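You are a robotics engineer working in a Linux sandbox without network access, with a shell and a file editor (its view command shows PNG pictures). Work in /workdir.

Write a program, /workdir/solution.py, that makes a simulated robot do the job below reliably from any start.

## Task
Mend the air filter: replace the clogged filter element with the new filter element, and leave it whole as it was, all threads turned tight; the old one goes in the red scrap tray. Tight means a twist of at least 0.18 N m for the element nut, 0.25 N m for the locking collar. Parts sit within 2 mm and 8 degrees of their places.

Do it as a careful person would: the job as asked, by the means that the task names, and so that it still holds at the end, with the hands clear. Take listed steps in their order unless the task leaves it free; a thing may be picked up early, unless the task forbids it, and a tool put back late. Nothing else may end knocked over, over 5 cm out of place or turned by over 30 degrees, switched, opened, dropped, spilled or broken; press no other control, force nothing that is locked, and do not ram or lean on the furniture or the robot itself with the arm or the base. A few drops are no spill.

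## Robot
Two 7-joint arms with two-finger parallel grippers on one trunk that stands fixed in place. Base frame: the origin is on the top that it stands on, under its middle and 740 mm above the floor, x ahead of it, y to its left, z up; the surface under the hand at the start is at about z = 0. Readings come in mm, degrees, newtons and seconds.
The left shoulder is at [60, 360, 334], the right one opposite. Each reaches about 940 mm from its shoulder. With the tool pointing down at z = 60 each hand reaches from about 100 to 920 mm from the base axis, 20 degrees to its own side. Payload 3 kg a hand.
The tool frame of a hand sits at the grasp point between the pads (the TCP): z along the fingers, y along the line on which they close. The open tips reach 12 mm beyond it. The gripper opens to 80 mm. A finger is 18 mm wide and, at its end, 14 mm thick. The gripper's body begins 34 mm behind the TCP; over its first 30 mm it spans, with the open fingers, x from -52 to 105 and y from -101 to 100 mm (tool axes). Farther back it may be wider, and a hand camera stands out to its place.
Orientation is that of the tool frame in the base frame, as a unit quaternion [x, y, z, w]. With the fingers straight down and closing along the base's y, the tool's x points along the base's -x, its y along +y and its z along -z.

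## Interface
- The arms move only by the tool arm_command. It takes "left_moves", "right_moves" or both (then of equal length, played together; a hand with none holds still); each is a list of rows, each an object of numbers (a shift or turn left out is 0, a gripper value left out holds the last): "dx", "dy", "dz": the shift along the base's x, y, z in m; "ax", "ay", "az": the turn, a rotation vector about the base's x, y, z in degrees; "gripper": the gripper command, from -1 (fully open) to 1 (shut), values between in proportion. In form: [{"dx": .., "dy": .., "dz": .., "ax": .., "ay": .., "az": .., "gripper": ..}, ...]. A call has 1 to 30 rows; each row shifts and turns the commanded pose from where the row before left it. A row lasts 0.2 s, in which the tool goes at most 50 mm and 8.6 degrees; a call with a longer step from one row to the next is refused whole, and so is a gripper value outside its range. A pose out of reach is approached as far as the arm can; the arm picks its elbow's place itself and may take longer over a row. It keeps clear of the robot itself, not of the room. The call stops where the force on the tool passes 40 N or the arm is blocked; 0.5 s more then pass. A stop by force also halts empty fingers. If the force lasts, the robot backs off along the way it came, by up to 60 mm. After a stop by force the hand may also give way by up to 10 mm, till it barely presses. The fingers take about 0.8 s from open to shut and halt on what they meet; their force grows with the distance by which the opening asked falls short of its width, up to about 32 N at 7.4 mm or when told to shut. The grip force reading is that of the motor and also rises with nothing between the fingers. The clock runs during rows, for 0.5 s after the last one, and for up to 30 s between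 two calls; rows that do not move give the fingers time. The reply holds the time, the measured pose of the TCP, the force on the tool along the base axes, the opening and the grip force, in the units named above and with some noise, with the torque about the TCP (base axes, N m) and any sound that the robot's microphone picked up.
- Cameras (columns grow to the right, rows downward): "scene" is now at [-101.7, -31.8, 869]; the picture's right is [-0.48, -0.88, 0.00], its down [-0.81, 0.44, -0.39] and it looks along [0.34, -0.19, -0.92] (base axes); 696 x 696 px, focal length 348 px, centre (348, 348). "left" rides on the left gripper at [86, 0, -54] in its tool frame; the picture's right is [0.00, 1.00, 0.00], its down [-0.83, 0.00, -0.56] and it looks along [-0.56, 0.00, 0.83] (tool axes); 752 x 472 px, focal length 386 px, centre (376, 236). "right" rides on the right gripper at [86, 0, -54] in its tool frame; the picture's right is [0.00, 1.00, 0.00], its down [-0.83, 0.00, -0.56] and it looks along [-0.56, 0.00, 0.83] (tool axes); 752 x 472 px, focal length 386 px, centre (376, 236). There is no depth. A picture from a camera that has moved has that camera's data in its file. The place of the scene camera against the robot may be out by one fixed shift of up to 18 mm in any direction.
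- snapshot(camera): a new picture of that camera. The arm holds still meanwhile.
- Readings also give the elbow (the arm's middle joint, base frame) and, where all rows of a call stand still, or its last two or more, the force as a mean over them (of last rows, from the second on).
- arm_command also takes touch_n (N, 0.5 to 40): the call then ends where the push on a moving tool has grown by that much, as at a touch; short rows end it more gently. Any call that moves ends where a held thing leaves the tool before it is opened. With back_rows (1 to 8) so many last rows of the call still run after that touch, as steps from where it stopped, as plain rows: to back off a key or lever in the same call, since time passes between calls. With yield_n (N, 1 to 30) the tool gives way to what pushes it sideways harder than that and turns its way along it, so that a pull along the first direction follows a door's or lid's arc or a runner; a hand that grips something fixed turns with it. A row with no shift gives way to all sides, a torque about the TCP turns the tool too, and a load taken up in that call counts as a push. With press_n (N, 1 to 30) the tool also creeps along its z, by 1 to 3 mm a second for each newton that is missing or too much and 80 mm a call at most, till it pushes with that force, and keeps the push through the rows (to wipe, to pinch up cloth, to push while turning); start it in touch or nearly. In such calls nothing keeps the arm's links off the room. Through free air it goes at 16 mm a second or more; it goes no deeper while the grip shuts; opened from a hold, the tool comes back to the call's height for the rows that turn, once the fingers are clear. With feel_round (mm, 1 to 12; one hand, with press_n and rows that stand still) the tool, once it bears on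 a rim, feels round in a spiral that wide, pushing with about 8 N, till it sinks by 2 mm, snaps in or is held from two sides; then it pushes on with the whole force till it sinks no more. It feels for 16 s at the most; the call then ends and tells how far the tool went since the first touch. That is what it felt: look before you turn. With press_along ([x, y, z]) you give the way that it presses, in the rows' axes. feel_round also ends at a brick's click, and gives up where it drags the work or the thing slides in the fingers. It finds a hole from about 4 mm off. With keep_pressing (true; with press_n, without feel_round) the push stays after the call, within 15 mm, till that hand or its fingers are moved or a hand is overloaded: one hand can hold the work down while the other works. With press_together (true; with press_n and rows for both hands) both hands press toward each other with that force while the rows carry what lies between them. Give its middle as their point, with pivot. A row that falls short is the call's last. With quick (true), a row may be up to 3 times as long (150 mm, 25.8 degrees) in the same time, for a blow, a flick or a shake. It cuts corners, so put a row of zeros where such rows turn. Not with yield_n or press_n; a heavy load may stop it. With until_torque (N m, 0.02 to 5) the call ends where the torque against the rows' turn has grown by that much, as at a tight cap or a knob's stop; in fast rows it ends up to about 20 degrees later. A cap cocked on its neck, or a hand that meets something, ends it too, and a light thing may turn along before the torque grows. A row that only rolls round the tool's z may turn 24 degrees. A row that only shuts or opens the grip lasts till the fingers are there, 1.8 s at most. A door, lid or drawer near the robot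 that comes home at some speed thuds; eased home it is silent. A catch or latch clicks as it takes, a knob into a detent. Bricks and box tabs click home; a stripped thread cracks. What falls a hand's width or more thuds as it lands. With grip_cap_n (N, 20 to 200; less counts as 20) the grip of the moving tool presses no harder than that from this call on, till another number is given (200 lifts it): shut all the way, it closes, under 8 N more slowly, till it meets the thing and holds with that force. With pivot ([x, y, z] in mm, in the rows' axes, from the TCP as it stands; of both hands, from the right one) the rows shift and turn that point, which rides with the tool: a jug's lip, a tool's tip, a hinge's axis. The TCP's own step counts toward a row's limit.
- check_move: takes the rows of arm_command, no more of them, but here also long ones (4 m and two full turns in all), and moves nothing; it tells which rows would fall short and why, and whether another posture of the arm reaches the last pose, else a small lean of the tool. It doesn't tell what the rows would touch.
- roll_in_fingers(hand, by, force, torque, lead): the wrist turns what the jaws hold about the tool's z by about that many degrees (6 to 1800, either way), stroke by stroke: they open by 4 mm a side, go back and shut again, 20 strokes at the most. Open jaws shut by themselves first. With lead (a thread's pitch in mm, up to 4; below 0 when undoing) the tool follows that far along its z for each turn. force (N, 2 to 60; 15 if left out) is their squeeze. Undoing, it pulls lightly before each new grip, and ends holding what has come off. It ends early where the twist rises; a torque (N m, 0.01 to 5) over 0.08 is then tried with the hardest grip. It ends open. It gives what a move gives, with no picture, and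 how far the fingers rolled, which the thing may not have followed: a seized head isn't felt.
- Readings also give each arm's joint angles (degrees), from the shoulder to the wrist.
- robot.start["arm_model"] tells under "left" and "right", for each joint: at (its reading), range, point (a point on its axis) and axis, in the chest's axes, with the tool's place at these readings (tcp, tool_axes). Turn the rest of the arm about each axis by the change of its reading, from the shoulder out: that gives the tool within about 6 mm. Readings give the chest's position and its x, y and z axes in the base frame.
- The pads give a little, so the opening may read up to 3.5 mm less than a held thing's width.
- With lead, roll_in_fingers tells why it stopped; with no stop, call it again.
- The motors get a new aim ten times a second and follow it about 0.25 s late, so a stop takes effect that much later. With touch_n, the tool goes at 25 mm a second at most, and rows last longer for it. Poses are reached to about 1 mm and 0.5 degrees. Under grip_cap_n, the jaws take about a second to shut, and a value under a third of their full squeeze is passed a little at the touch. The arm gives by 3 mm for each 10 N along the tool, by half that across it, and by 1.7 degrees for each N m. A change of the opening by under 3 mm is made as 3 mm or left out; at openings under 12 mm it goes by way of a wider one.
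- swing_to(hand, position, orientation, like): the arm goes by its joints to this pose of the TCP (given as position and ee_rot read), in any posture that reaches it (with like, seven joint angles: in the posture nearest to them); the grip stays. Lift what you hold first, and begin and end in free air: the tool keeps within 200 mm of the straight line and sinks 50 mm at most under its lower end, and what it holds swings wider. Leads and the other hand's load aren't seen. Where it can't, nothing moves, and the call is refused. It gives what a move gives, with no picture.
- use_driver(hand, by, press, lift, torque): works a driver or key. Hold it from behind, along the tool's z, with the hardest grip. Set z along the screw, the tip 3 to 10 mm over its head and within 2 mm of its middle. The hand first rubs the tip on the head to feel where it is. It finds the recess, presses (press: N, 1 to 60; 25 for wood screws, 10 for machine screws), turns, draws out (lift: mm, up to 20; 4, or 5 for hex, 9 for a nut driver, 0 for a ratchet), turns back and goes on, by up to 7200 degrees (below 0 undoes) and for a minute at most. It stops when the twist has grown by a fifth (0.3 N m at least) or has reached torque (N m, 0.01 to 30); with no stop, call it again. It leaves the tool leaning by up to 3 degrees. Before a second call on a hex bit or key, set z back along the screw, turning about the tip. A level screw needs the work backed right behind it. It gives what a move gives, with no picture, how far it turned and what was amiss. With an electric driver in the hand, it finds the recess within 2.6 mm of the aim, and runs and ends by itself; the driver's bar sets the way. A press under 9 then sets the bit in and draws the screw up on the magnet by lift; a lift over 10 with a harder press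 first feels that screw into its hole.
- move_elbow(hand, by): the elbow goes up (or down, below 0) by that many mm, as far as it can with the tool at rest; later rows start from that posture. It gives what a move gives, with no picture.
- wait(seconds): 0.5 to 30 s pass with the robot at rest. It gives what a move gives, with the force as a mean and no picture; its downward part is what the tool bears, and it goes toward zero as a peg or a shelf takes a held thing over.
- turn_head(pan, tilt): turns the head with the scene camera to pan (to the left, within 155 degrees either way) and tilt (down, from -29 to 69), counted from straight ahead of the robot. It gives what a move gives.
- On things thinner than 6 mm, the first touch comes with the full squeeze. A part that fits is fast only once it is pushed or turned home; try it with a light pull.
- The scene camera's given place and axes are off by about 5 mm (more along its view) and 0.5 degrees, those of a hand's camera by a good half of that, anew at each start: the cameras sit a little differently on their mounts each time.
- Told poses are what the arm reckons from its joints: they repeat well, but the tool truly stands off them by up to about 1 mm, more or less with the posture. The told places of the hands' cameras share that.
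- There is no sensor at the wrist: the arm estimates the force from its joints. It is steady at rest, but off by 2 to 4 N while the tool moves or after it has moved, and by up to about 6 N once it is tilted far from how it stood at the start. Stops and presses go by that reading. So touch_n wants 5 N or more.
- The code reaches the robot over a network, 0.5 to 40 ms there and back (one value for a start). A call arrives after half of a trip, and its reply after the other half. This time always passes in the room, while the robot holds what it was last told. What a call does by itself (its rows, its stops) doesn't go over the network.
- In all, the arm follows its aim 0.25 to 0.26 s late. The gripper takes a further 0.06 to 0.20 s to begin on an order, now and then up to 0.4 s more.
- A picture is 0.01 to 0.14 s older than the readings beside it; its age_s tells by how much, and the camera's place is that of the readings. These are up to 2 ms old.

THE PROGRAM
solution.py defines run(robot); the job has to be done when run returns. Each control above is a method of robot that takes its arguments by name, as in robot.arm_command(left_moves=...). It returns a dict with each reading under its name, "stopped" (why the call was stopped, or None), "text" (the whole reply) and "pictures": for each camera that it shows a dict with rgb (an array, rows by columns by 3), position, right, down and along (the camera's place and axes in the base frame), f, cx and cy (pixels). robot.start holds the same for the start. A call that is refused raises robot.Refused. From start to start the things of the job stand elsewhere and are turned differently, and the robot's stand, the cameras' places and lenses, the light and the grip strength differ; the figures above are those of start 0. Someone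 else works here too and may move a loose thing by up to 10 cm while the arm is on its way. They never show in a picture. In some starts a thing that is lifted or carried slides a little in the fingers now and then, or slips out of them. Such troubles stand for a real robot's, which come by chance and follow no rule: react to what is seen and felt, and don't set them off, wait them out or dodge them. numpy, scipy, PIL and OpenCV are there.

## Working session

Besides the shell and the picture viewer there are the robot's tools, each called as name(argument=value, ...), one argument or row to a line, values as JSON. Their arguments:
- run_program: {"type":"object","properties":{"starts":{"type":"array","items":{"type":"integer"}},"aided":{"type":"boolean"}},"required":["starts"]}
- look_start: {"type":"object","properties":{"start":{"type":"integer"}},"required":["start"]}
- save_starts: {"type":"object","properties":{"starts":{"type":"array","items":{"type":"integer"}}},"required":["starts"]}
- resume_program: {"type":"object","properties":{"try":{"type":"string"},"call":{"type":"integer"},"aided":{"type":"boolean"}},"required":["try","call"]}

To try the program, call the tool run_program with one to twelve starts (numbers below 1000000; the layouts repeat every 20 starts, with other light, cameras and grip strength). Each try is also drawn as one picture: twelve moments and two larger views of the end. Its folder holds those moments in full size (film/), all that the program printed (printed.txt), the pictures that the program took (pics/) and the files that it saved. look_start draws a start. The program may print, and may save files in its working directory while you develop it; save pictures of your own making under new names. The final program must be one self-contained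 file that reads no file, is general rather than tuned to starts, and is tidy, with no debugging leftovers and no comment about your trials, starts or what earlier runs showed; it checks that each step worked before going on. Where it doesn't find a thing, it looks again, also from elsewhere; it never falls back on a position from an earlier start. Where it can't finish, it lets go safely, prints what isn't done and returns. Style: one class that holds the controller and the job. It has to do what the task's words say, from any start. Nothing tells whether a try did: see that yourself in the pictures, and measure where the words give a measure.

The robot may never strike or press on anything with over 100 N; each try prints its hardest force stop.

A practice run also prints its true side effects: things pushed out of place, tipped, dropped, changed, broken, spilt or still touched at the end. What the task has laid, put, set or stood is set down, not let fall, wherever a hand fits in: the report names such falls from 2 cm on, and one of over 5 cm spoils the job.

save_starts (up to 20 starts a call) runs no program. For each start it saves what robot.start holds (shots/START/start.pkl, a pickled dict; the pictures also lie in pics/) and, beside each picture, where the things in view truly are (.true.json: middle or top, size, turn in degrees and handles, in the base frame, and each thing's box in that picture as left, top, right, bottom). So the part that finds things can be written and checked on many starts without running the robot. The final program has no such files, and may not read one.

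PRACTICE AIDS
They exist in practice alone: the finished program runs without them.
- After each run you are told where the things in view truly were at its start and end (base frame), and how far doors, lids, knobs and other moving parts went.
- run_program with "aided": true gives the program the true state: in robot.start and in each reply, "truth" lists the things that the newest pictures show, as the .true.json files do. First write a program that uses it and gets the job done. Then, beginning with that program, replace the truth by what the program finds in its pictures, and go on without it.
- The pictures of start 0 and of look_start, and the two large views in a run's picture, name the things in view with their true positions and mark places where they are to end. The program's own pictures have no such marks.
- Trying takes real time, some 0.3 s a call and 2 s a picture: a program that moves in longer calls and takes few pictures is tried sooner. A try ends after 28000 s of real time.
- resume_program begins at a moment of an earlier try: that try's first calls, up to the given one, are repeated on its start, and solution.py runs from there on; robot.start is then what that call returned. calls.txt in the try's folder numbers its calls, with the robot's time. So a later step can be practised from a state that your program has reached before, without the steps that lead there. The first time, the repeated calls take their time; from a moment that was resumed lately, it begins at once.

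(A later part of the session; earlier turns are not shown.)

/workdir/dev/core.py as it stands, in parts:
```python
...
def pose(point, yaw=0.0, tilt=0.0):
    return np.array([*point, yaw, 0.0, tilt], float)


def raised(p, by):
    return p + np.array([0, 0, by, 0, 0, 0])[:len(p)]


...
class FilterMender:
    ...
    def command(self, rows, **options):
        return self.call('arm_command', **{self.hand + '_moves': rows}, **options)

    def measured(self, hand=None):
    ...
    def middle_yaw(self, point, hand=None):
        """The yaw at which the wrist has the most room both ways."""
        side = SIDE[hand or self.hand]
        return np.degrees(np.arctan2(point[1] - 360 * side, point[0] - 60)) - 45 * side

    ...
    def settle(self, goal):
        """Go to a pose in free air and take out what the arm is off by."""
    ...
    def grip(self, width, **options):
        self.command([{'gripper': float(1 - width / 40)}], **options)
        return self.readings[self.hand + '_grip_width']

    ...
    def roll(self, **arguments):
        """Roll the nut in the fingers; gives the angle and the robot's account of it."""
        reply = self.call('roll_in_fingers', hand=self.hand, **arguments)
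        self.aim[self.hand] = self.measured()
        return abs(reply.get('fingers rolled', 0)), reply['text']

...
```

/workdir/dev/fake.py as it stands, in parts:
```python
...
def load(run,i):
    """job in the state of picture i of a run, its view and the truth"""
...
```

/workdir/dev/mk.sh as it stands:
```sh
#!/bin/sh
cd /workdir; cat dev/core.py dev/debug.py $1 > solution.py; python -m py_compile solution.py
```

run_program(
  starts=[0,2,5,8,9,10,11,12,13,14],
  aided=true,
)

```text
start 0: the program ran to its end; ended at 840 s after 487 calls; force stops 0; side effects: none; picture: runs/021_start0/film.png
truly, at the start (base frame, mm): new filter element middle [292.0, -195.0, 18.0], turned 57.0 degrees; clear filter bowl middle [280.0, -40.0, 111.0], turned -90.0 degrees; slotted guard middle [280.0, -40.0, 100.0], turned -90.0 degrees; element nut middle [280.0, -40.0, 129.0], turned -90.0 degrees; locking collar middle [280.0, -40.0, 58.0], turned -90.0 degrees; scrap top [184.0, -244.0, 4.0], turned -109.0 degrees; filter leaflet middle [618.0, -143.0, 133.0], turned -92.0 degrees
truly, at the end (base frame, mm): swirl ring middle [280.0, -41.0, 65.0], turned -89.0 degrees; new filter element middle [280.0, -40.0, 88.0], turned 71.0 degrees; clear filter bowl middle [280.0, -39.0, 111.0], turned -91.0 degrees; slotted guard middle [280.0, -40.0, 100.0], turned -92.0 degrees; element nut middle [280.0, -40.0, 129.0], turned 153.0 degrees; locking collar middle [280.0, -40.0, 58.0], turned -62.0 degrees; clogged filter element middle [183.0, -245.0, 22.0], turned -107.0 degrees; scrap top [184.0, -244.0, 4.0], turned -109.0 degrees; red scrap tray middle [184.0, -244.0, 11.0], turned -109.0 degrees; filter leaflet middle [618.0, -143.0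, 133.0], turned -92.0 degrees
The filter is mended.

start 2: the program ran to its end; ended at 291 s after 290 calls; force stops 0; side effects: none; picture: runs/021_start2/film.png
truly, at the start (base frame, mm): new filter element middle [9.0, -104.0, 18.0], turned 151.0 degrees; clear filter bowl middle [180.0, 60.0, 111.0], turned -90.0 degrees; slotted guard middle [180.0, 60.0, 100.0], turned -90.0 degrees; element nut middle [180.0, 60.0, 129.0], turned -90.0 degrees; locking collar middle [180.0, 60.0, 58.0], turned -90.0 degrees; scrap top [167.0, -113.0, 4.0], turned 69.0 degrees; filter leaflet middle [391.0, 114.0, 133.0], turned -85.0 degrees
truly, at the end (base frame, mm): swirl ring middle [180.0, 60.0, 65.0], turned -90.0 degrees; new filter element middle [9.0, -104.0, 18.0], turned 151.0 degrees; baffle disc middle [180.0, 60.0, 118.0], turned -90.0 degrees; clear filter bowl middle [180.0, 60.0, 111.0], turned -90.0 degrees; slotted guard middle [180.0, 60.0, 100.0], turned -90.0 degrees; element nut middle [180.0, 60.0, 129.0], turned -90.0 degrees; locking collar middle [180.0, 60.0, 63.0], turned -77.0 degrees; clogged filter element middle [180.0, 60.0, 88.0], turned -90.0 degrees; scrap top [167.0, -113.0, 4.0], turned 69.0 degrees; filter leaflet middle [392.0, 114.0, 133.0], turned -85.0 degrees; red scrap tray middle [167.0, -113.0, 11.0], turned 69.0 degrees; fleece disc middle [222.0, 445.0, 30.0], turned -90.0 degrees; exhaust ring middle [146.0, 441.0, 20.0], turned -90.0 degrees; ribbed grip middle [298.0, 445.0, 54.0], turned -90.0 degrees
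Stopped: the right hand did not get through. Not done: undo the collar, take off the bowl, take off the nut, take off the baffle, take off the seal, put the old element in the tray, fit the new element, fit the seal, fit the baffle, fit the nut, fit the bowl, tighten the collar.
The hand is not clear: the right hand did not get through.

start 5: the program ran to its end; ended at 958 s after 638 calls; force stops 0; side effects: none; picture: runs/021_start5/film.png
truly, at the start (base frame, mm): new filter element middle [192.0, 12.0, 18.0], turned 13.0 degrees; clear filter bowl middle [280.0, 60.0, 111.0], turned -90.0 degrees; slotted guard middle [280.0, 60.0, 100.0], turned -90.0 degrees; element nut middle [280.0, 60.0, 129.0], turned -90.0 degrees; locking collar middle [280.0, 60.0, 58.0], turned -90.0 degrees; scrap top [256.0, -153.0, 4.0], turned 81.0 degrees; filter leaflet middle [525.0, -33.0, 133.0], turned -93.0 degrees
truly, at the end (base frame, mm): new filter element middle [280.0, 60.0, 88.0], turned -46.0 degrees; element seal middle [280.0, 60.0, 110.0], turned 68.0 degrees; baffle disc middle [280.0, 60.0, 118.0], turned 1.0 degrees; clear filter bowl middle [280.0, 60.0, 110.0], turned -91.0 degrees; slotted guard middle [280.0, 60.0, 100.0], turned -78.0 degrees; element nut middle [280.0, 60.0, 129.0], turned 158.0 degrees; locking collar middle [280.0, 60.0, 58.0], turned -78.0 degrees; clogged filter element middle [257.0, -154.0, 22.0], turned -30.0 degrees; scrap top [256.0, -153.0, 4.0], turned 81.0 degrees; filter leaflet middle [525.0, -33.0, 133.0], turned -93.0 degrees; red scrap tray middle [256.0, -153.0, 11.0], turned 81.0 degrees
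The filter is mended.

start 8: the program ran to its end; ended at 1116 s after 744 calls; force stops 1, the hardest at 44 N; side effects: none; picture: runs/021_start8/film.png
truly, at the start (base frame, mm): new filter element middle [329.0, -103.0, 18.0], turned -87.0 degrees; clear filter bowl middle [280.0, 60.0, 111.0], turned -90.0 degrees; slotted guard middle [280.0, 60.0, 100.0], turned -90.0 degrees; element nut middle [280.0, 60.0, 129.0], turned -90.0 degrees; locking collar middle [280.0, 60.0, 58.0], turned -90.0 degrees; scrap top [148.0, -83.0, 4.0], turned 74.0 degrees; filter leaflet middle [529.0, 166.0, 133.0], turned -72.0 degrees; ribbed grip middle [398.0, 445.0, 54.0], turned -90.0 degrees
truly, at the end (base frame, mm): swirl ring middle [280.0, 59.0, 65.0], turned -113.0 degrees; new filter element middle [280.0, 60.0, 88.0], turned 154.0 degrees; clear filter bowl middle [280.0, 59.0, 110.0], turned -90.0 degrees; slotted guard middle [280.0, 60.0, 100.0], turned -90.0 degrees; element nut middle [280.0, 60.0, 129.0], turned -42.0 degrees; locking collar middle [280.0, 60.0, 58.0], turned -89.0 degrees; clogged filter element middle [151.0, -83.0, 22.0], turned -55.0 degrees; scrap top [148.0, -83.0, 4.0], turned 74.0 degrees; filter leaflet middle [529.0, 166.0, 133.0], turned -72.0 degrees; red scrap tray middle [148.0, -83.0, 11.0], turned 74.0 degrees
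The filter is mended.

start 9: the program ran to its end; ended at 872 s after 510 calls; force stops 0; side effects: none; picture: runs/021_start9/film.png
truly, at the start (base frame, mm): new filter element middle [403.0, -134.0, 18.0], turned -13.0 degrees; clear filter bowl middle [280.0, 10.0, 111.0], turned -90.0 degrees; slotted guard middle [280.0, 10.0, 100.0], turned -90.0 degrees; element nut middle [280.0, 10.0, 129.0], turned -90.0 degrees; locking collar middle [280.0, 10.0, 58.0], turned -90.0 degrees; scrap top [275.0, -220.0, 4.0], turned -90.0 degrees; filter leaflet middle [562.0, 86.0, 133.0], turned -95.0 degrees
truly, at the end (base frame, mm): new filter element middle [280.0, 10.0, 88.0], turned -60.0 degrees; clear filter bowl middle [280.0, 10.0, 110.0], turned -91.0 degrees; slotted guard middle [280.0, 10.0, 100.0], turned -92.0 degrees; element nut middle [280.0, 10.0, 129.0], turned -27.0 degrees; locking collar middle [280.0, 10.0, 58.0], turned -78.0 degrees; clogged filter element middle [274.0, -220.0, 22.0], turned -56.0 degrees; scrap top [275.0, -220.0, 4.0], turned -90.0 degrees; filter leaflet middle [562.0, 86.0, 133.0], turned -95.0 degrees; red scrap tray middle [275.0, -220.0, 11.0], turned -90.0 degrees
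The filter is mended.

start 10: the program ran to its end; ended at 1036 s after 666 calls; force stops 0; side effects: none; picture: runs/021_start10/film.png
truly, at the start (base frame, mm): new filter element middle [202.0, -73.0, 18.0], turned 86.0 degrees; clear filter bowl middle [280.0, -40.0, 111.0], turned -90.0 degrees; slotted guard middle [280.0, -40.0, 100.0], turned -90.0 degrees; element nut middle [280.0, -40.0, 129.0], turned -90.0 degrees; locking collar middle [280.0, -40.0, 58.0], turned -90.0 degrees; scrap top [275.0, -270.0, 4.0], turned -90.0 degrees; filter leaflet middle [520.0, -23.0, 133.0], turned -86.0 degrees
truly, at the end (base frame, mm): new filter element middle [280.0, -40.0, 88.0], turned -89.0 degrees; clear filter bowl middle [279.0, -40.0, 110.0], turned -91.0 degrees; slotted guard middle [279.0, -40.0, 100.0], turned -92.0 degrees; element nut middle [280.0, -40.0, 129.0], turned 11.0 degrees; locking collar middle [280.0, -40.0, 58.0], turned -64.0 degrees; clogged filter element middle [277.0, -269.0, 22.0], turned -24.0 degrees; scrap top [275.0, -270.0, 4.0], turned -90.0 degrees; filter leaflet middle [520.0, -23.0, 133.0], turned -86.0 degrees; red scrap tray middle [275.0, -270.0, 11.0], turned -90.0 degrees
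The filter is mended.

start 11: the program ran to its end; ended at 1003 s after 623 calls; force stops 0; side effects: none; picture: runs/021_start11/film.png
truly, at the start (base frame, mm): new filter element middle [190.0, 21.0, 18.0], turned -126.0 degrees; clear filter bowl middle [280.0, 60.0, 111.0], turned -90.0 degrees; slotted guard middle [280.0, 60.0, 100.0], turned -90.0 degrees; element nut middle [280.0, 60.0, 129.0], turned -90.0 degrees; locking collar middle [280.0, 60.0, 58.0], turned -90.0 degrees; scrap top [340.0, -94.0, 4.0], turned 63.0 degrees; ribbed grip middle [398.0, 445.0, 54.0], turned -90.0 degrees; filter leaflet middle [555.0, 2.0, 133.0], turned -85.0 degrees; backing pad middle [398.0, 529.0, 20.0], turned -90.0 degrees
truly, at the end (base frame, mm): new filter element middle [279.0, 60.0, 88.0], turned -31.0 degrees; element seal middle [280.0, 60.0, 110.0], turned -49.0 degrees; clear filter bowl middle [279.0, 60.0, 111.0], turned -92.0 degrees; slotted guard middle [279.0, 60.0, 100.0], turned -82.0 degrees; element nut middle [280.0, 60.0, 129.0], turned 1.0 degrees; locking collar middle [280.0, 60.0, 58.0], turned -57.0 degrees; clogged filter element middle [339.0, -93.0, 22.0], turned -5.0 degrees; scrap top [340.0, -94.0, 4.0], turned 63.0 degrees; red scrap tray middle [340.0, -94.0, 11.0], turned 63.0 degrees; filter leaflet middle [555.0, 2.0, 133.0], turned -85.0 degrees
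The filter is mended.

start 12: the program ran to its end; ended at 153 s after 161 calls; force stops 0; side effects: none; picture: runs/021_start12/film.png
truly, at the start (base frame, mm): new filter element middle [362.0, 67.0, 18.0], turned -146.0 degrees; clear filter bowl middle [280.0, 60.0, 111.0], turned -90.0 degrees; slotted guard middle [280.0, 60.0, 100.0], turned -90.0 degrees; element nut middle [280.0, 60.0, 129.0], turned -90.0 degrees; locking collar middle [280.0, 60.0, 58.0], turned -90.0 degrees; scrap top [213.0, -113.0, 4.0], turned -83.0 degrees; filter leaflet middle [542.0, -63.0, 133.0], turned -84.0 degrees
truly, at the end (base frame, mm): swirl ring middle [280.0, 60.0, 65.0], turned -90.0 degrees; new filter element middle [362.0, 67.0, 18.0], turned -146.0 degrees; baffle disc middle [280.0, 60.0, 118.0], turned -90.0 degrees; clear filter bowl middle [280.0, 60.0, 111.0], turned -90.0 degrees; slotted guard middle [280.0, 60.0, 100.0], turned -90.0 degrees; element nut middle [280.0, 60.0, 129.0], turned -90.0 degrees; locking collar middle [280.0, 60.0, 60.0], turned -88.0 degrees; clogged filter element middle [280.0, 60.0, 88.0], turned -90.0 degrees; scrap top [213.0, -113.0, 4.0], turned -83.0 degrees; red scrap tray middle [213.0, -113.0, 11.0], turned -83.0 degrees; filter leaflet middle [542.0, -63.0, 133.0], turned -84.0 degrees
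Stopped: the right hand did not get through. Not done: undo the collar, take off the bowl, take off the nut, take off the baffle, take off the seal, put the old element in the tray, fit the new element, fit the seal, fit the baffle, fit the nut, fit the bowl, tighten the collar.

start 13: the program ran to its end; ended at 1012 s after 502 calls; force stops 0; side effects: none; picture: runs/021_start13/film.png
truly, at the start (base frame, mm): new filter element middle [145.0, 53.0, 18.0], turned -136.0 degrees; clear filter bowl middle [280.0, 60.0, 111.0], turned -90.0 degrees; slotted guard middle [280.0, 60.0, 100.0], turned -90.0 degrees; element nut middle [280.0, 60.0, 129.0], turned -90.0 degrees; locking collar middle [280.0, 60.0, 58.0], turned -90.0 degrees; scrap top [341.0, -56.0, 4.0], turned 9.0 degrees; filter leaflet middle [591.0, 92.0, 133.0], turned -81.0 degrees; red scrap tray middle [341.0, -56.0, 11.0], turned 9.0 degrees
truly, at the end (base frame, mm): swirl ring middle [280.0, 60.0, 65.0], turned -170.0 degrees; new filter element middle [280.0, 60.0, 88.0], turned -170.0 degrees; element seal middle [280.0, 60.0, 110.0], turned 98.0 degrees; baffle disc middle [280.0, 60.0, 118.0], turned 145.0 degrees; clear filter bowl middle [420.0, 120.0, 55.0], turned -84.0 degrees; slotted guard middle [419.0, 121.0, 44.0], turned -84.0 degrees; element nut middle [280.0, 60.0, 129.0], turned 66.0 degrees; locking collar middle [419.0, 121.0, 9.0], turned -58.0 degrees; clogged filter element middle [340.0, -58.0, 22.0], turned -121.0 degrees; scrap top [341.0, -56.0, 4.0], turned 9.0 degrees; filter leaflet middle [591.0, 92.0, 133.0], turned -81.0 degrees; ribbed grip middle [398.0, 445.0, 54.0], turned -90.0 degrees; fleece disc middle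 [322.0, 445.0, 30.0], turned -90.0 degrees; backing pad middle [398.0, 529.0, 20.0], turned -90.0 degrees; exhaust ring middle [246.0, 441.0, 20.0], turned -90.0 degrees; nose cone middle [334.0, 541.0, 31.0], turned -90.0 degrees
the seal did not come down on the bench; trying again
the fingers met something over the new element; trying again
the nut did not come tight; trying again
Stopped: the nut was not found. Not done: fit the nut, fit the bowl, tighten the collar.

start 14: the program ran to its end; ended at 957 s after 616 calls; force stops 0; side effects: none; picture: runs/021_start14/film.png
truly, at the start (base frame, mm): new filter element middle [289.0, -60.0, 18.0], turned 163.0 degrees; clear filter bowl middle [280.0, 60.0, 111.0], turned -90.0 degrees; slotted guard middle [280.0, 60.0, 100.0], turned -90.0 degrees; element nut middle [280.0, 60.0, 129.0], turned -90.0 degrees; locking collar middle [280.0, 60.0, 58.0], turned -90.0 degrees; scrap top [275.0, -170.0, 4.0], turned -90.0 degrees; filter leaflet middle [536.0, -1.0, 133.0], turned -90.0 degrees
truly, at the end (base frame, mm): new filter element middle [280.0, 60.0, 88.0], turned -118.0 degrees; element seal middle [280.0, 60.0, 110.0], turned -93.0 degrees; clear filter bowl middle [280.0, 60.0, 110.0], turned -90.0 degrees; slotted guard middle [280.0, 61.0, 100.0], turned -90.0 degrees; element nut middle [280.0, 60.0, 129.0], turned -53.0 degrees; locking collar middle [280.0, 60.0, 58.0], turned -95.0 degrees; clogged filter element middle [276.0, -162.0, 22.0], turned -149.0 degrees; scrap top [275.0, -170.0, 4.0], turned -90.0 degrees; filter leaflet middle [536.0, -1.0, 133.0], turned -90.0 degrees; red scrap tray middle [275.0, -170.0, 11.0], turned -90.0 degrees
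The filter is mended.
```

```bash
cd /workdir; for r in runs/021_start*; do echo "== $r"; grep "!!\|roll_in\|passed\|blocked" $r/log.txt | sed 's/roll_in_fingers//; s/fingers rolled//; s/the twist at the wrist rose to the torque asked for/ROSE/; s/ F \[[^]]*\]//' | cut -c1-200; done | head -150
```

```text
== runs/021_start0
 163  265.6        {'by': -1800, 'force': 32, 'lead': -1.25} p [280.  -39.7 137.5] Tz -0.07 w 39.4  : -940.0 strokes: 6 [280.0, -40.0, 133.0] 131.0
 164  339.1        {'by': -1800, 'force': 32, 'lead': -1.25} p [280.2 -39.7 145.3] Tz -0.05 w 25.3 it has come off its thread and is still held : -890.0 strokes: 6 [280.0, -40.0, 140.0] -60.0
 276  443.9    !! SLID seal [ 0.3  0.1 10.7  4. ] tcp [279.7 -40.2 140.7] w 21.1
 277  462.2    !! SLID seal [ 0.3 -0.4  9.6  0. ] tcp [280.1 -40.5 119.6] w 21.8
 325  567.9        {'by': 1200, 'force': 20, 'lead': 1.25, 'torque': 0.25} p [279.8 -39.4 136.6] Tz -0.08 w 38.4  : 1120.0 strokes: 7 [280.0, -40.0, 131.0] -174.0
 326  611.3        {'by': 450, 'force': 30, 'lead': 1.25, 'torque': 0.24} p [280.  -40.3 135.1] Tz -0.02 w 38.4 ROSE : 373.0 strokes: 5 [280.0, -40.0, 129.0] 158.0
 327  623.0        {'by': 450, 'force': 30, 'lead': 1.25, 'torque': 0.24} p [280.  -40.7 135.1] Tz -0.07 w 38.4 ROSE : 1.0 strokes: 2 [280.0, -40.0, 129.0] 156.0
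 328  635.7        {'by': 40, 'force': 60, 'torque': 0.36} p [280.  -40.6 135. ] Tz 0.01 w 38.4 ROSE : 1.0 strokes: 2 [280.0, -40.0, 129.0] 153.0
== runs/021_start10
 268  369.1        {'by': -1800, 'force': 32, 'lead': -1.25} p [280.7 -39.7 138.6] Tz 0.28 w 39.3  : -940.0 strokes: 6 [280.0, -40.0, 133.0] 130.0
 269  451.6        {'by': -1800, 'force': 32, 'lead': -1.25} p [279.3 -40.2 145.6] Tz 0.12 w 24.3 it has come off its thread and is still held : -794.0 strokes: 7 [280.0, -40.0, 139.0] 160.0
 430  613.9    !! SLID nut [ 0.9 -0.1  4.6  0. ] tcp [280.9 -40.3 139.6] w 24.3
 431  677.6        {'by': 1200, 'force': 20, 'lead': 1.25, 'torque': 0.25} p [280.  -39.7 135. ] Tz 0.12 w 38.4  : 1130.0 strokes: 7 [280.0, -40.0, 131.0] -149.0
 432  717.2        {'by': 450, 'force': 30, 'lead': 1.25, 'torque': 0.24} p [280.2 -40.1 134.2] Tz 0.03 w 38.4  : 450.0 strokes: 4 [280.0, -40.0, 129.0] 121.0
 433  736.9    !! SLID nut [-1.6 -0.1  4.6  0. ] tcp [280.6 -41.4 133.6] w 38.4
 433  736.9        {'by': 450, 'force': 30, 'lead': 1.25, 'torque': 0.24} p [280.6 -41.4 133.6] Tz 0.07 w 38.4 ROSE : 115.0 strokes: 3 [280.0, -40.0, 129.0] 11.0
 434  748.6        {'by': 450, 'force': 30, 'lead': 1.25, 'torque': 0.24} p [280.9 -41.6 134.2] Tz 0.09 w 38.7 ROSE : 2.0 strokes: 2 [280.0, -40.0, 129.0] 11.0
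 435  754.9        {'by': 40, 'force': 60, 'torque': 0.36} p [280.6 -41.9 134.4] Tz 0.22 w 38.7  : 40.0 strokes: 1 [280.0, -40.0, 129.0] 11.0
== runs/021_start11
 249  363.6        {'by': -1800, 'force': 32, 'lead': -1.25} p [280.2  60.1 138. ] Tz 0.07 w 39.3  : -980.0 strokes: 6 [280.0, 60.0, 133.0] 159.0
 250  410.3        {'by': -1800, 'force': 32, 'lead': -1.25} p [280.1  60.  144.3] Tz 0.08 w 24.4 it has come off its thread and is still held : -540.0 strokes: 4 [280.0, 59.0, 139.0] -21.0
 404  633.8    !! SLID nut [ 0.1 -0.1  3.5  0. ] tcp [279.9  60.1 134.5] w 38.4
 404  633.8        {'by': 1200, 'force': 20, 'lead': 1.25, 'torque': 0.25} p [279.9  60.1 134.5] Tz -0.02 w 38.4  : 1130.0 strokes: 7 [280.0, 60.0, 131.0] -177.0
 405  680.1        {'by': 450, 'force': 30, 'lead': 1.25, 'torque': 0.24} p [280.   60.1 134.2] Tz 0.03 w 38.2 ROSE : 377.0 strokes: 5 [280.0, 60.0, 129.0] 163.0
 406  699.2        {'by': 450, 'force': 30, 'lead': 1.25, 'torque': 0.24} p [279.4  59.9 133.5] Tz 0.06 w 39.3 ROSE : 192.0 strokes: 3 [280.0, 60.0, 129.0] 2.0
 407  711.5        {'by': 450, 'force': 30, 'lead': 1.25, 'torque': 0.24} p [279.9  60.  133.5] Tz 0.07 w 38.4 ROSE : 2.0 strokes: 2 [280.0, 60.0, 129.0] 1.0
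 408  724.1        {'by': 40, 'force': 60, 'torque': 0.36} p [279.8  60.1 133.3] Tz -0.15 w 38.4 ROSE : 1.0 strokes: 2 [280.0, 60.0, 129.0] 1.0
== runs/021_start12
 156  143.2        {} p [279.8  57.6  62.3] Tz 0.2 w 72.5 stopped in row 3 (right hand): the arm was blocked the right forearm leant on something, up to 10 N
 156  143.2    !! FAIL in stroke : the right hand did not get through
== runs/021_start13
 207  318.4        {'by': -1800, 'force': 32, 'lead': -1.25} p [280.2  60.2 138.3] Tz -0.1 w 39.4  : -980.0 strokes: 6 [280.0, 60.0, 133.0] 159.0
 208  388.6        {'by': -1800, 'force': 32, 'lead': -1.25} p [280.2  60.  140.1] Tz -0.14 w 38.2  : -599.0 strokes: 6 [280.0, 60.0, 135.0] -19.0
 209  459.6        {'by': -1800, 'force': 32, 'lead': -1.25} p [280.   60.  142.6] Tz -0.05 w 39.3  : -800.0 strokes: 6 [280.0, 60.0, 135.0] -21.0
 210  510.7        {'by': -1800, 'force': 32, 'lead': -1.25} p [280.6  59.6 148.9] Tz -0.11 w 24.6 it has come off its thread and is still held : -361.0 strokes: 6 [280.0, 60.0, 140.0] 134.0
 251  555.8    !! FAIL in set_down : the seal did not come down on the bench
 310  623.0    !! FAIL in take : the fingers met something over the new element
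 414  781.6    !! SLID nut [-0.5  0.2  3.4  0. ] tcp [280.4  59.7 134.4] w 40.1
 414  781.6        {'by': 1200, 'force': 20, 'lead': 1.25, 'torque': 0.25} p [280.4  59.7 134.4] Tz -0.01 w 40.1  : 1120.0 strokes: 7 [280.0, 60.0, 131.0] -50.0
 415  823.2        {'by': 450, 'force': 30, 'lead': 1.25, 'torque': 0.24} p [279.9  59.8 133.9] Tz 0.07 w 38.8  : 450.0 strokes: 4 [280.0, 60.0, 129.0] -142.0
 416  836.7    !! SLID nut [-0.  -0.   5.2  0. ] tcp [280.   60.  134.2] w 39.4
 416  836.7        {'by': 450, 'force': 30, 'lead': 1.25, 'torque': 0.24} p [280.   60.  134.2] Tz -0.09 w 39.4 ROSE : 22.0 strokes: 2 [280.0, 60.0, 129.0] -140.0
 417  848.9        {'by': 450, 'force': 30, 'lead': 1.25, 'torque': 0.24} p [279.9  60.  134.2] Tz 0.06 w 38.4 ROSE : 0.0 strokes: 2 [280.0, 60.0, 129.0] -140.0
 418  903.1        {'by': 450, 'force': 30, 'lead': 1.25, 'torque': 0.24} p [280.2  59.8 134.1] Tz -0.12 w 38.4 ROSE : 241.0 strokes: 6 [280.0, 60.0, 129.0] 66.0
 419  915.3        {'by': 450, 'force': 30, 'lead': 1.25, 'torque': 0.24} p [280.2  59.9 134.1] Tz 0.06 w 38.4 ROSE : 0.0 strokes: 2 [280.0, 60.0, 129.0] 66.0
 420  927.4        {'by': 450, 'force': 30, 'lead': 1.25, 'torque': 0.24} p [280.2  60.  134.1] Tz -0.08 w 38.5 ROSE : 1.0 strokes: 2 [280.0, 60.0, 129.0] 66.0
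 421  941.5        {'by': 450, 'force': 30, 'lead': 1.25, 'torque': 0.24} p [280.3  60.4 134.2] Tz 0.06 w 38.4 ROSE : 30.0 strokes: 2 [280.0, 60.0, 129.0] 66.0
 421  941.5    !! FAIL in fit : the nut did not come tight
 499 1007.4    !! FAIL in search : the nut was not found
== runs/021_start14
 203  307.8        {'by': -1800, 'force': 32, 'lead': -1.25} p [280.4  60.1 138.3] Tz -0.07 w 39.1  : -940.0 strokes: 6 [280.0, 60.0, 133.0] 128.0
 204  364.9        {'by': -1800, 'force': 32, 'lead': -1.25} p [280.3  60.6 145.2] Tz -0.06 w 24.8 it has come off its thread and is still held : -730.0 strokes: 5 [280.0, 60.0, 140.0] 136.0
 314  477.4    !! SLID seal [ 0.  -0.1 10.   3. ] tcp [280.1  60.  139. ] w 22.1
 315  484.0    !! SLID seal [-2.1 -0.5  9.2  0. ] tcp [278.6  62.2 119.2] w 21.9
 340  506.0    !! SLID baffle [ 2.2 -0.   7.9  6. ] tcp [280.3  60.2 138.9] w 29.2
 341  513.2    !! SLID baffle [ 2.3 -0.4  8.1  1. ] tcp [281.7  58.3 126.1] w 29.0
 366  598.8        {'by': 1200, 'force': 20, 'lead': 1.25, 'torque': 0.25} p [279.9  60.  135.2] Tz -0.12 w 38.4  : 1120.0 strokes: 7 [280.0, 60.0, 131.0] 13.0
 367  642.6        {'by': 450, 'force': 30, 'lead': 1.25, 'torque': 0.24} p [279.9  60.5 134.2] Tz 0.05 w 38.4 ROSE : 363.0 strokes: 5 [280.0, 60.0, 129.0] -12.0
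 368  653.7        {'by': 450, 'force': 30, 'lead': 1.25, 'torque': 0.24} p [279.9  60.3 134.1] Tz -0.01 w 38.4 ROSE : 2.0 strokes: 2 [280.0, 60.0, 129.0] -13.0
 369  659.4        {'by': 40, 'force': 60, 'torque': 0.36} p [280.1  60.3 133.9] Tz -0.03 w 38.4  : 40.0 strokes: 1 [280.0, 60.0, 129.0] -53.0
== runs/021_start2
 287  288.1        {} p [181.8  50.7 198.5] Tz -0.31 w 80.0 stopped in row 11 (right hand): the arm was blocked (upper arm on something outside) the right upper arm leant on something, up to 49 N
 287  288.1    !! FAIL in turn_collar : the right hand did not get through
 290  291.1        {} p [180.2  51.3 200.1] Tz -0.42 w 80.0 stopped in row 1 (right hand): the arm was blocked (upper arm on something outside) the right upper arm leant on something, up to 37 N harde
 290  291.1    !! FAIL in empty_hand : the right hand did not get through
== runs/021_start5
 219  325.3        {'by': -1800, 'force': 32, 'lead': -1.25} p [279.7  60.1 137.2] Tz -0.12 w 39.5  : -981.0 strokes: 7 [280.0, 60.0, 133.0] 165.0
 220  369.5        {'by': -1800, 'force': 32, 'lead': -1.25} p [279.4  59.8 144.4] Tz -0.01 w 24.2 it has come off its thread and is still held : -540.0 strokes: 4 [280.0, 60.0, 140.0] -20.0
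 373  597.3        {'by': 1200, 'force': 20, 'lead': 1.25, 'torque': 0.25} p [279.8  60.  136.6] Tz -0.05 w 38.5  : 1120.0 strokes: 7 [280.0, 60.0, 131.0] -167.0
 374  641.5        {'by': 450, 'force': 30, 'lead': 1.25, 'torque': 0.24} p [279.7  60.8 134.7] Tz 0.07 w 38.2 ROSE : 385.0 strokes: 5 [280.0, 60.0, 129.0] 164.0
 375  652.8        {'by': 450, 'force': 30, 'lead': 1.25, 'torque': 0.24} p [279.7  60.5 134.6] Tz 0.05 w 38.2 ROSE : 2.0 strokes: 2 [280.0, 60.0, 129.0] 162.0
 376  665.6        {'by': 40, 'force': 60, 'torque': 0.36} p [279.7  60.4 134.6] Tz -0.08 w 38.5 ROSE : 1.0 strokes: 2 [280.0, 60.0, 129.0] 158.0
== runs/021_start8
 287  399.1        {'by': -1800, 'force': 32, 'lead': -1.25} p [279.8  60.4 137.6] Tz -0.18 w 39.4  : -940.0 strokes: 6 [280.0, 60.0, 133.0] 118.0
 288  458.9        {'by': -1800, 'force': 32, 'lead': -1.25} p [279.3  59.4 145.5] Tz -0.29 w 24.2 it has come off its thread and is still held : -760.0 strokes: 5 [280.0, 60.0, 141.0] 159.0
 397  584.4    !! SLID seal [-0.8  0.4  7.2  0. ] tcp [280.8  59.5 118.2] w 21.8
 397  584.4        {'press_n': 8, 'feel_round': 5, 'press_along': [0, 0, -1]} p [280.8  59.5 118.2] Tz 0.11 w 21.8 stopped in row 2 (left hand): passed its limit at 44 N (the readings are from after t
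 445  693.2        {'by': 1200, 'force': 20, 'lead': 1.25, 'torque': 0.25} p [280.1  60.1 135.5] Tz 0.04 w 39.4  : 1120.0 strokes: 7 [280.0, 60.0, 131.0] 25.0
 446  734.1        {'by': 450, 'force': 30, 'lead': 1.25, 'torque': 0.24} p [279.5  59.6 135.2] Tz -0.08 w 39.4  : 450.0 strokes: 4 [280.0, 60.0, 129.0] -42.0
 447  746.2        {'by': 450, 'force': 30, 'lead': 1.25, 'torque': 0.24} p [279.3  59.5 135. ] Tz -0.11 w 38.2 ROSE : 1.0 strokes: 2 [280.0, 60.0, 129.0] -42.0
 448  758.5        {'by': 450, 'force': 30, 'lead': 1.25, 'torque': 0.24} p [279.8  59.8 134.9] Tz -0.11 w 38.2 ROSE : 0.0 strokes: 2 [280.0, 60.0, 129.0] -42.0
 449  771.2        {'by': 40, 'force': 60, 'torque': 0.36} p [280.2  60.2 134.3] Tz -0.03 w 38.2 ROSE : 0.0 strokes: 2 [280.0, 60.0, 129.0] -42.0
== runs/021_start9
 181  290.2        {'by': -1800, 'force': 32, 'lead': -1.25} p [280.2  10.  138.6] Tz -0.14 w 39.2  : -930.0 strokes: 6 [280.0, 10.0, 133.0] 120.0
 182  350.6        {'by': -1800, 'force': 32, 'lead': -1.25} p [280.6  10.1 146. ] Tz -0.01 w 25.2 it has come off its thread and is still held : -720.0 strokes: 5 [280.0, 10.0, 139.0] 119.0
 291  463.4    !! SLID seal [-0.4  0.1  9.3  3. ] tcp [280.2   9.3 139.3] w 19.0
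 293  468.7    !! SLID seal [0.  0.2 9.4 0. ] tcp [279.9  10.1 119.4] w 41.8
 335  510.1    !! SLID nut [-1.8 -1.   5.8  0. ] tcp [279.7   9.6 151.8] w 24.3
 338  575.0    !! SLID nut [0.1 0.3 8.3 0. ] tcp [280.2  10.2 139.3] w 38.4
 338  575.0        {'by': 1200, 'force': 20, 'lead': 1.25, 'torque': 0.25} p [280.2  10.2 139.3] Tz -0.03 w 38.4  : 1120.0 strokes: 7 [280.0, 10.0, 131.0] 8.0
 339  619.9    !! SLID nut [-0.3 -0.3 10.   0. ] tcp [280.2  10.3 139. ] w 38.3
 339  619.9        {'by': 450, 'force': 30, 'lead': 1.25, 'torque': 0.24} p [280.2  10.3 139. ] Tz -0.01 w 38.3 ROSE : 385.0 strokes: 5 [280.0, 10.0, 129.0] -21.0
 340  632.2        {'by': 450, 'force': 30, 'lead': 1.25, 'torque': 0.24} p [280.2  10.  138.8] Tz -0.1 w 38.3 ROSE : 1.0 strokes: 2 [280.0, 10.0, 129.0] -22.0
 341  645.0        {'by': 40, 'force': 60, 'torque': 0.36} p [280.3   9.5 138.4] Tz -0.1 w 38.2 ROSE : 1.0 strokes: 2 [280.0, 10.0, 129.0] -27.0
```

```bash
cd /workdir; grep -h -i "heard\|crack\|thud\|click" runs/021_*/log.txt | cut -c1-250 | head -5; sed -n 160,164p runs/021_start0/calls.txt; sed -n 322,326p runs/021_start0/calls.txt; grep -n "take nut\|calibrate" runs/021_start0/log.txt; cat > dev/x1.py <<'E'
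def experiment(j):
    s=j.robot; j.axes['left']=np.array([280.1,-40,0]); j.hand='left'
    j.aim['left']=j.measured(); mid=j.middle_yaw(j.axis)
    tot=[0,None]
    def st():
        t=s.now['nut']
        if tot[1] is not None: tot[0]+=(t['yaw']-tot[1]+180)%360-180
        tot[1]=t['yaw']; return '%d/%d/%.2f'%(tot[0],t['centre'][2],j.readings['left_torque'][2])
    def stroke(sign,z,n=18,d=10):
        j.grip(40); j.settle(pose(raised(j.axis,z),mid-sign*95)); j.grip(0,grip_cap_n=200); out=[st()]
        for i in range(n):
            j.command([{'az':sign*d/2,'dz':sign*d/2/360*1.25e-3}]*2); out.append(st())
        j.aim['left']=j.measured()
        print(sign,*out,'| Fz',j.readings['left_ft_force'][2], {n:s.now[n]['yaw'] for n in ('baffle','seal','swirl') if n in s.now})
    for i in range(3): stroke(1,135.2+0.6*i)
    for i in range(5): stroke(-1,136.5-0.4*i)
E
sh dev/mk.sh dev/x1.py
```

```text
160 198.3 s arm_command
161 199.0 s arm_command
162 200.7 s arm_command
163 265.6 s roll_in_fingers
164 339.1 s roll_in_fingers
322 503.1 s arm_command
323 503.1 s snapshot
324 504.6 s arm_command
325 567.9 s roll_in_fingers
326 611.3 s roll_in_fingers
2:  24   16.7    calibrate left [280.2 -40.1   0. ] [0.47, -2.77, 1.6, 0.09, 0.24, 0.02] true [280.0, -40.0, 58.0]
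21: 161  199.0 >> take nut [ 280.2  -40.1  135.2 -181.2    0.     0. ] left
85: 316  496.1 >> take nut [ 196.3 -120.4   13.2   30.8    0.     0. ] left
```

resume_program(
  try="021_start0",
  call=162,
  aided=true,
)

```text
start 0: the program ran to its end; ended at 394 s after 179 calls; force stops 0; side effects: lf nut is still touched; picture: runs/022_start0/film.png
truly, at the start (base frame, mm): new filter element middle [292.0, -195.0, 18.0], turned 57.0 degrees; clear filter bowl middle [280.0, -40.0, 111.0], turned -90.0 degrees; slotted guard middle [280.0, -40.0, 100.0], turned -90.0 degrees; element nut middle [280.0, -40.0, 129.0], turned -90.0 degrees; locking collar middle [280.0, -40.0, 58.0], turned -90.0 degrees; scrap top [184.0, -244.0, 4.0], turned -109.0 degrees; filter leaflet middle [618.0, -143.0, 133.0], turned -92.0 degrees
truly, at the end (base frame, mm): new filter element middle [292.0, -195.0, 18.0], turned 57.0 degrees; clear filter bowl middle [180.0, 71.0, 55.0], turned -96.0 degrees; slotted guard middle [179.0, 72.0, 44.0], turned -96.0 degrees; locking collar middle [180.0, 72.0, 9.0], turned -52.0 degrees; scrap top [184.0, -244.0, 4.0], turned -109.0 degrees; red scrap tray middle [184.0, -244.0, 11.0], turned -109.0 degrees; filter leaflet middle [618.0, -143.0, 133.0], turned -92.0 degrees; exhaust ring middle [246.0, 341.0, 20.0], turned -90.0 degrees; fleece disc middle [322.0, 345.0, 30.0], turned -90.0 degrees; ribbed grip middle [398.0, 345.0, 54.0], turned -90.0 degrees
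1 0/129/0.12 8/129/0.07 18/129/0.00 28/129/-0.05 38/129/0.02 48/130/0.04 58/130/-0.07 68/130/-0.03 78/130/-0.10 88/130/-0.05 98/130/-0.09 108/130/-0.14 118/130/-0.09 128/130/-0.07 138/130/0.04 148/130/0.03 158/130/-0.04 168/130/-0.02 178/130/-0.11 | Fz -0.1 {}
1 178/130/0.02 188/130/0.01 198/130/-0.10 208/130/-0.07 218/130/-0.08 228/130/-0.07 238/130/-0.03 248/130/0.07 258/130/0.05 268/130/-0.14 278/130/0.04 288/130/-0.13 298/130/-0.06 308/130/-0.07 318/130/0.01 328/130/0.02 338/131/-0.06 348/131/-0.19 358/131/-0.13 | Fz 3.2 {}
1 358/131/-0.08 368/131/-0.09 378/131/-0.01 388/131/0.17 398/131/0.12 408/131/0.02 418/131/-0.01 428/131/-0.03 438/131/-0.08 448/131/0.03 458/131/-0.04 468/131/-0.05 478/131/-0.08 488/131/-0.14 498/131/-0.01 508/131/-0.10 518/131/-0.04 528/131/-0.08 538/131/0.01 | Fz 0.2 {}
-1 538/131/0.00 528/131/0.01 518/131/-0.07 508/131/-0.11 498/131/0.01 488/131/-0.08 478/131/-0.11 468/131/-0.05 458/131/-0.14 448/131/-0.13 438/131/-0.01 428/131/-0.01 418/131/0.06 408/131/0.04 398/131/0.04 388/131/-0.12 378/131/-0.18 368/131/-0.07 358/131/-0.04 | Fz -5.0 {}
-1 358/131/-0.12 349/131/-0.13 338/131/-0.07 328/130/-0.09 319/130/-0.17 309/130/-0.09 299/130/-0.10 288/130/-0.09 278/130/-0.07 268/130/-0.07 259/130/-0.04 249/130/-0.01 238/130/-0.06 228/130/-0.09 219/130/-0.05 208/130/-0.15 198/130/-0.16 188/130/-0.06 178/130/-0.12 | Fz -0.2 {}
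-1 179/130/-0.17 168/130/0.00 159/130/0.06 148/130/-0.04 139/130/0.02 129/130/-0.19 119/130/-0.11 109/130/-0.11 99/130/-0.12 89/130/-0.11 79/130/-0.06 69/130/0.13 59/130/0.15 49/130/-0.03 39/129/-0.05 29/129/0.02 19/129/0.03 11/129/0.06 6/129/0.10 | Fz -1.6 {}
-1 6/129/0.08 -3/129/0.36 -10/129/0.36 -12/129/0.22 -12/129/0.00 -12/129/0.02 -13/129/0.43 -13/129/0.15 -13/129/0.00 -13/129/0.03 -14/129/0.31 -14/129/0.27 -14/129/0.13 -15/129/0.30 -15/129/0.45 -15/129/0.16 -15/129/-0.14 -16/129/0.18 -16/129/0.16 | Fz 0.6 {}
-1 -16/129/0.07 -16/129/0.04 -16/129/0.01 -17/129/0.37 -17/129/0.20 -17/129/0.11 -17/129/0.04 -18/129/0.20 -18/129/0.16 -18/129/0.00 -18/129/0.42 -19/129/0.15 -19/129/0.08 -19/129/-0.01 -19/129/0.43 -20/129/0.34 -20/129/0.07 -20/129/0.22 -20/129/0.26 | Fz 0.5 {}
```

```bash
cd /workdir; sed -i "s/np.array(\[280.1,-40,0\])/np.array([280,60,0.])/; /stroke(1,/d; s/for i in range(5): stroke(-1,136.5-0.4\*i)/for i in range(6): stroke(-1,max(135,136.5-0.5*i))/" dev/x1.py; sed -i "s/^        j.aim\['left'\]=j.measured()$/        j.aim['left']=j.measured(); print([k for k in s.now], j.readings.get('heard'))/" dev/x1.py; sh dev/mk.sh dev/x1.py; tail -8 dev/x1.py
```

```text
        tot[1]=t['yaw']; return '%d/%d/%.2f'%(tot[0],t['centre'][2],j.readings['left_torque'][2])
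    def stroke(sign,z,n=18,d=10):
        j.grip(40); j.settle(pose(raised(j.axis,z),mid-sign*95)); j.grip(0,grip_cap_n=200); out=[st()]
        for i in range(n):
            j.command([{'az':sign*d/2,'dz':sign*d/2/360*1.25e-3}]*2); out.append(st())
        j.aim['left']=j.measured(); print([k for k in s.now], j.readings.get('heard'))
        print(sign,*out,'| Fz',j.readings['left_ft_force'][2], {n:s.now[n]['yaw'] for n in ('baffle','seal','swirl') if n in s.now})
    for i in range(6): stroke(-1,max(135,136.5-0.5*i))
```

resume_program(
  try="021_start11",
  call=404,
  aided=true,
)

```text
start 11: the program ran to its end; ended at 780 s after 128 calls; force stops 0; side effects: lf nut is still touched; picture: runs/023_start11/film.png
truly, at the start (base frame, mm): new filter element middle [190.0, 21.0, 18.0], turned -126.0 degrees; clear filter bowl middle [280.0, 60.0, 111.0], turned -90.0 degrees; slotted guard middle [280.0, 60.0, 100.0], turned -90.0 degrees; element nut middle [280.0, 60.0, 129.0], turned -90.0 degrees; locking collar middle [280.0, 60.0, 58.0], turned -90.0 degrees; scrap top [340.0, -94.0, 4.0], turned 63.0 degrees; ribbed grip middle [398.0, 445.0, 54.0], turned -90.0 degrees; filter leaflet middle [555.0, 2.0, 133.0], turned -85.0 degrees; backing pad middle [398.0, 529.0, 20.0], turned -90.0 degrees
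truly, at the end (base frame, mm): clogged filter element middle [339.0, -93.0, 22.0], turned -5.0 degrees; scrap top [340.0, -94.0, 4.0], turned 63.0 degrees; red scrap tray middle [340.0, -94.0, 11.0], turned 63.0 degrees; filter leaflet middle [555.0, 2.0, 133.0], turned -85.0 degrees; exhaust ring middle [246.0, 441.0, 20.0], turned -90.0 degrees; fleece disc middle [322.0, 445.0, 30.0], turned -90.0 degrees; ribbed grip middle [398.0, 445.0, 54.0], turned -90.0 degrees
['new element', 'bowl', 'guard', 'nut', 'collar', 'tray', 'leaflet'] None
-1 0/131/-0.05 -9/131/0.08 -20/131/0.04 -30/131/0.06 -39/130/0.01 -49/130/0.16 -60/130/0.07 -70/130/0.07 -80/130/0.04 -90/130/-0.13 -100/130/0.09 -109/130/0.09 -120/130/-0.06 -130/130/-0.01 -140/130/0.18 -150/130/0.03 -160/130/0.07 -169/130/0.08 -180/130/-0.06 | Fz 0.2 {}
['new element', 'bowl', 'guard', 'nut', 'collar', 'tray', 'leaflet'] None
-1 -180/130/0.01 -190/130/0.06 -200/130/0.23 -210/130/0.08 -220/130/0.08 -229/130/-0.01 -240/130/-0.01 -250/130/-0.05 -260/130/0.02 -270/130/0.03 -280/130/-0.03 -290/130/0.05 -300/130/0.10 -310/130/0.21 -321/130/0.04 -331/129/0.19 -341/129/0.07 -355/129/0.19 -365/129/0.08 | Fz -1.0 {}
['new element', 'bowl', 'guard', 'nut', 'collar', 'tray', 'leaflet'] None
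-1 -365/129/0.16 -375/129/0.15 -384/129/0.32 -386/129/0.24 -387/129/0.20 -387/129/0.08 -387/129/0.51 -388/129/0.18 -388/129/0.10 -388/129/-0.09 -388/129/0.42 -389/129/0.45 -389/129/0.33 -389/129/0.25 -389/129/0.28 -390/129/0.21 -390/129/0.21 -390/129/0.47 -390/129/0.25 | Fz 1.3 {}
['new element', 'bowl', 'guard', 'nut', 'collar', 'tray', 'leaflet'] None
-1 -390/129/0.02 -391/129/0.28 -391/129/0.04 -391/129/0.26 -391/129/0.32 -391/129/-0.02 -392/129/0.30 -392/129/0.42 -392/129/0.18 -392/129/-0.02 -393/129/0.33 -393/129/0.28 -393/129/0.20 -393/129/0.06 -393/129/0.35 -394/129/0.22 -394/129/0.31 -394/129/0.20 -394/129/0.43 | Fz 0.4 {}
['new element', 'bowl', 'guard', 'nut', 'collar', 'tray', 'leaflet'] None
-1 -394/129/0.10 -395/129/0.06 -395/129/0.01 -395/129/0.41 -395/129/0.33 -395/129/0.11 -395/129/-0.13 -396/129/0.54 -396/129/0.42 -396/129/0.06 -396/129/0.16 -396/129/0.26 -396/129/0.36 -396/129/0.03 -397/129/0.40 -397/129/0.28 -397/129/0.13 -397/129/-0.01 -398/129/0.29 | Fz 1.2 {}
['new element', 'bowl', 'guard', 'nut', 'collar', 'tray', 'leaflet'] None
-1 -398/129/0.08 -398/129/0.29 -398/129/0.09 -398/129/0.28 -398/129/0.55 -398/129/0.16 -398/129/0.20 -399/129/0.43 -399/129/0.52 -399/129/0.04 -399/129/-0.19 -399/129/0.42 -400/129/0.30 -400/129/0.13 -400/129/0.34 -400/129/0.46 -400/129/0.21 -400/129/0.08 -400/129/0.52 | Fz 0.0 {}
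```

```bash
cd /workdir; head -8 runs/021_start12/log.txt | cut -c1-220; grep -h "collar_arc" runs/021_*/log.txt; python - <<'E'
import json,glob,numpy as np
for s in range(20):
    T={}
    for f in glob.glob(f'shots/{s}/pics/*.true.json'):
        d=json.load(open(f)); d=d if isinstance(d,list) else d.get('things',d)
        for t in d: T[t['name']]=t
    g=lambda n,k='centre':[int(x) for x in T[n][k][:2]] if n in T else None
    L=T.get('filter leaflet')
    print(s,'F',g('locking collar') or g('clear filter bowl'),'E',g('new filter element'),'T',g('scrap','top'),'L',g('filter leaflet'),L and L['yaw'])
E
python - <<'E'
import cv2,glob,numpy as np
a=[cv2.imread(f) for r in ('021_start12','021_start2') for f in [sorted(glob.glob(f'/workdir/runs/{r}/film/*'))[i] for i in (3,7,11)]]
print(sorted(glob.glob('/workdir/runs/021_start12/film/*'))[:14],[x.shape for x in a])
a=[cv2.resize(x,(440,440)) for x in a]
cv2.imwrite('/tmp/o.png',np.vstack([np.hstack(a[:3]),np.hstack(a[3:])]))
E
```

```text
   0    0.0 >> survey left
  24   17.1    calibrate left [279.9  60.4   0. ] [-0.93, -1.78, 1.13, 0.07, 0.07, 0.0] true [280.0, 60.0, 58.0]
  24   17.1    leaflet (array([ 472.2, -288. ,    0. ]), array([426.7, 144.6,   0. ])) ([542.0, -63.0, 133.0], -84.0) fixtures 746
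  24   17.1 >> turn_collar left
  28   19.1    look p008 [ 409.6   69.4  300.  -176.     0.     0. ] tray [ 1.1 -1.7]; new element [ 0.4 -0.3]
  56   31.1    collar_arc right (np.int64(-105), np.int64(-75))
  71   40.4    calibrate right [280.   60.1   0. ] [3.61, 0.92, -0.04, 0.02, 0.01, 0.01] true [280.0, 60.0, 58.0]
 140  125.8    stroke 30.0 True F [-0.5, 1.3, 2.4] -147.0
  48   23.6    collar_arc left (np.int64(25), np.int64(105))
 379  667.0    collar_arc left (np.int64(25), np.int64(105))
  40   24.1    collar_arc left (np.int64(65), np.int64(105))
 478  789.1    collar_arc left (np.int64(65), np.int64(105))
  43   25.8    collar_arc left (np.int64(50), np.int64(95))
 456  774.8    collar_arc left (np.int64(50), np.int64(95))
  56   31.1    collar_arc right (np.int64(-105), np.int64(-75))
  43   25.9    collar_arc left (np.int64(50), np.int64(105))
  42   24.7    collar_arc left (np.int64(55), np.int64(105))
 414  690.6    collar_arc left (np.int64(55), np.int64(105))
  81   43.5    collar_arc right (np.int64(-95), np.int64(-60))
  42   24.3    collar_arc left (np.int64(55), np.int64(105))
 423  696.5    collar_arc left (np.int64(55), np.int64(95))
  38   25.6    collar_arc left (np.int64(75), np.int64(105))
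 488  801.4    collar_arc left (np.int64(75), np.int64(105))
  44   23.7    collar_arc left (np.int64(45), np.int64(110))
 385  673.9    collar_arc left (np.int64(45), np.int64(105))
0 F [280, -40] E [292, -195] T [184, -244] L [618, -143] -92.0
1 F [230, 10] E [331, -35] T [225, -220] L [492, -107] -89.0
2 F [180, 60] E [9, -104] T [167, -113] L [391, 114] -85.0
3 F [280, 10] E [316, -78] T [173, -102] L [478, 30] -91.0
4 F [280, 60] E [228, -130] T [326, -110] L [559, -35] -104.0
5 F [280, 60] E [192, 12] T [256, -153] L [525, -33] -93.0
6 F [230, 10] E [279, -126] T [132, -18] L [533, 13] -82.0
7 F [280, 60] E [352, 51] T [169, -92] L [554, -50] -91.0
8 F [280, 60] E [329, -103] T [148, -83] L [529, 166] -72.0
9 F [280, 10] E [403, -134] T [275, -220] L [562, 86] -95.0
10 F [280, -40] E [202, -73] T [275, -270] L [520, -23] -86.0
11 F [280, 60] E [190, 21] T [340, -94] L [555, 2] -85.0
12 F [280, 60] E [362, 67] T [213, -113] L [542, -63] -84.0
13 F [280, 60] E [145, 53] T [341, -56] L [591, 92] -81.0
14 F [280, 60] E [289, -60] T [275, -170] L [536, -1] -90.0
15 F [280, 60] E [188, 105] T [330, -102] L [537, -75] -96.0
16 F [280, 60] E [378, 17] T [295, -144] L [574, 113] -101.0
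17 F [280, 60] E [358, 24] T [147, -49] L [542, 4] -75.0
18 F [280, -40] E [320, -123] T [186, -128] L [606, -79] -96.0
19 F [230, 10] E [264, -88] T [114, -92] L [453, -1] -102.0
['/workdir/runs/021_start12/film/00_0s.png', '/workdir/runs/021_start12/film/01_13s.png', '/workdir/runs/021_start12/film/02_31s.png', '/workdir/runs/021_start12/film/03_48s.png', '/workdir/runs/021_start12/film/04_59s.png', '/workdir/runs/021_start12/film/05_69s.png', '/workdir/runs/021_start12/film/06_86s.png', '/workdir/runs/021_start12/film/07_97s.png', '/workdir/runs/021_start12/film/08_110s.png', '/workdir/runs/021_start12/film/09_122s.png', '/workdir/runs/021_start12/film/10_143s.png', '/workdir/runs/021_start12/film/11_153s.png'] [(400, 640, 3), (400, 640, 3), (400, 640, 3), (400, 640, 3), (400, 640, 3), (400, 640, 3)]
```

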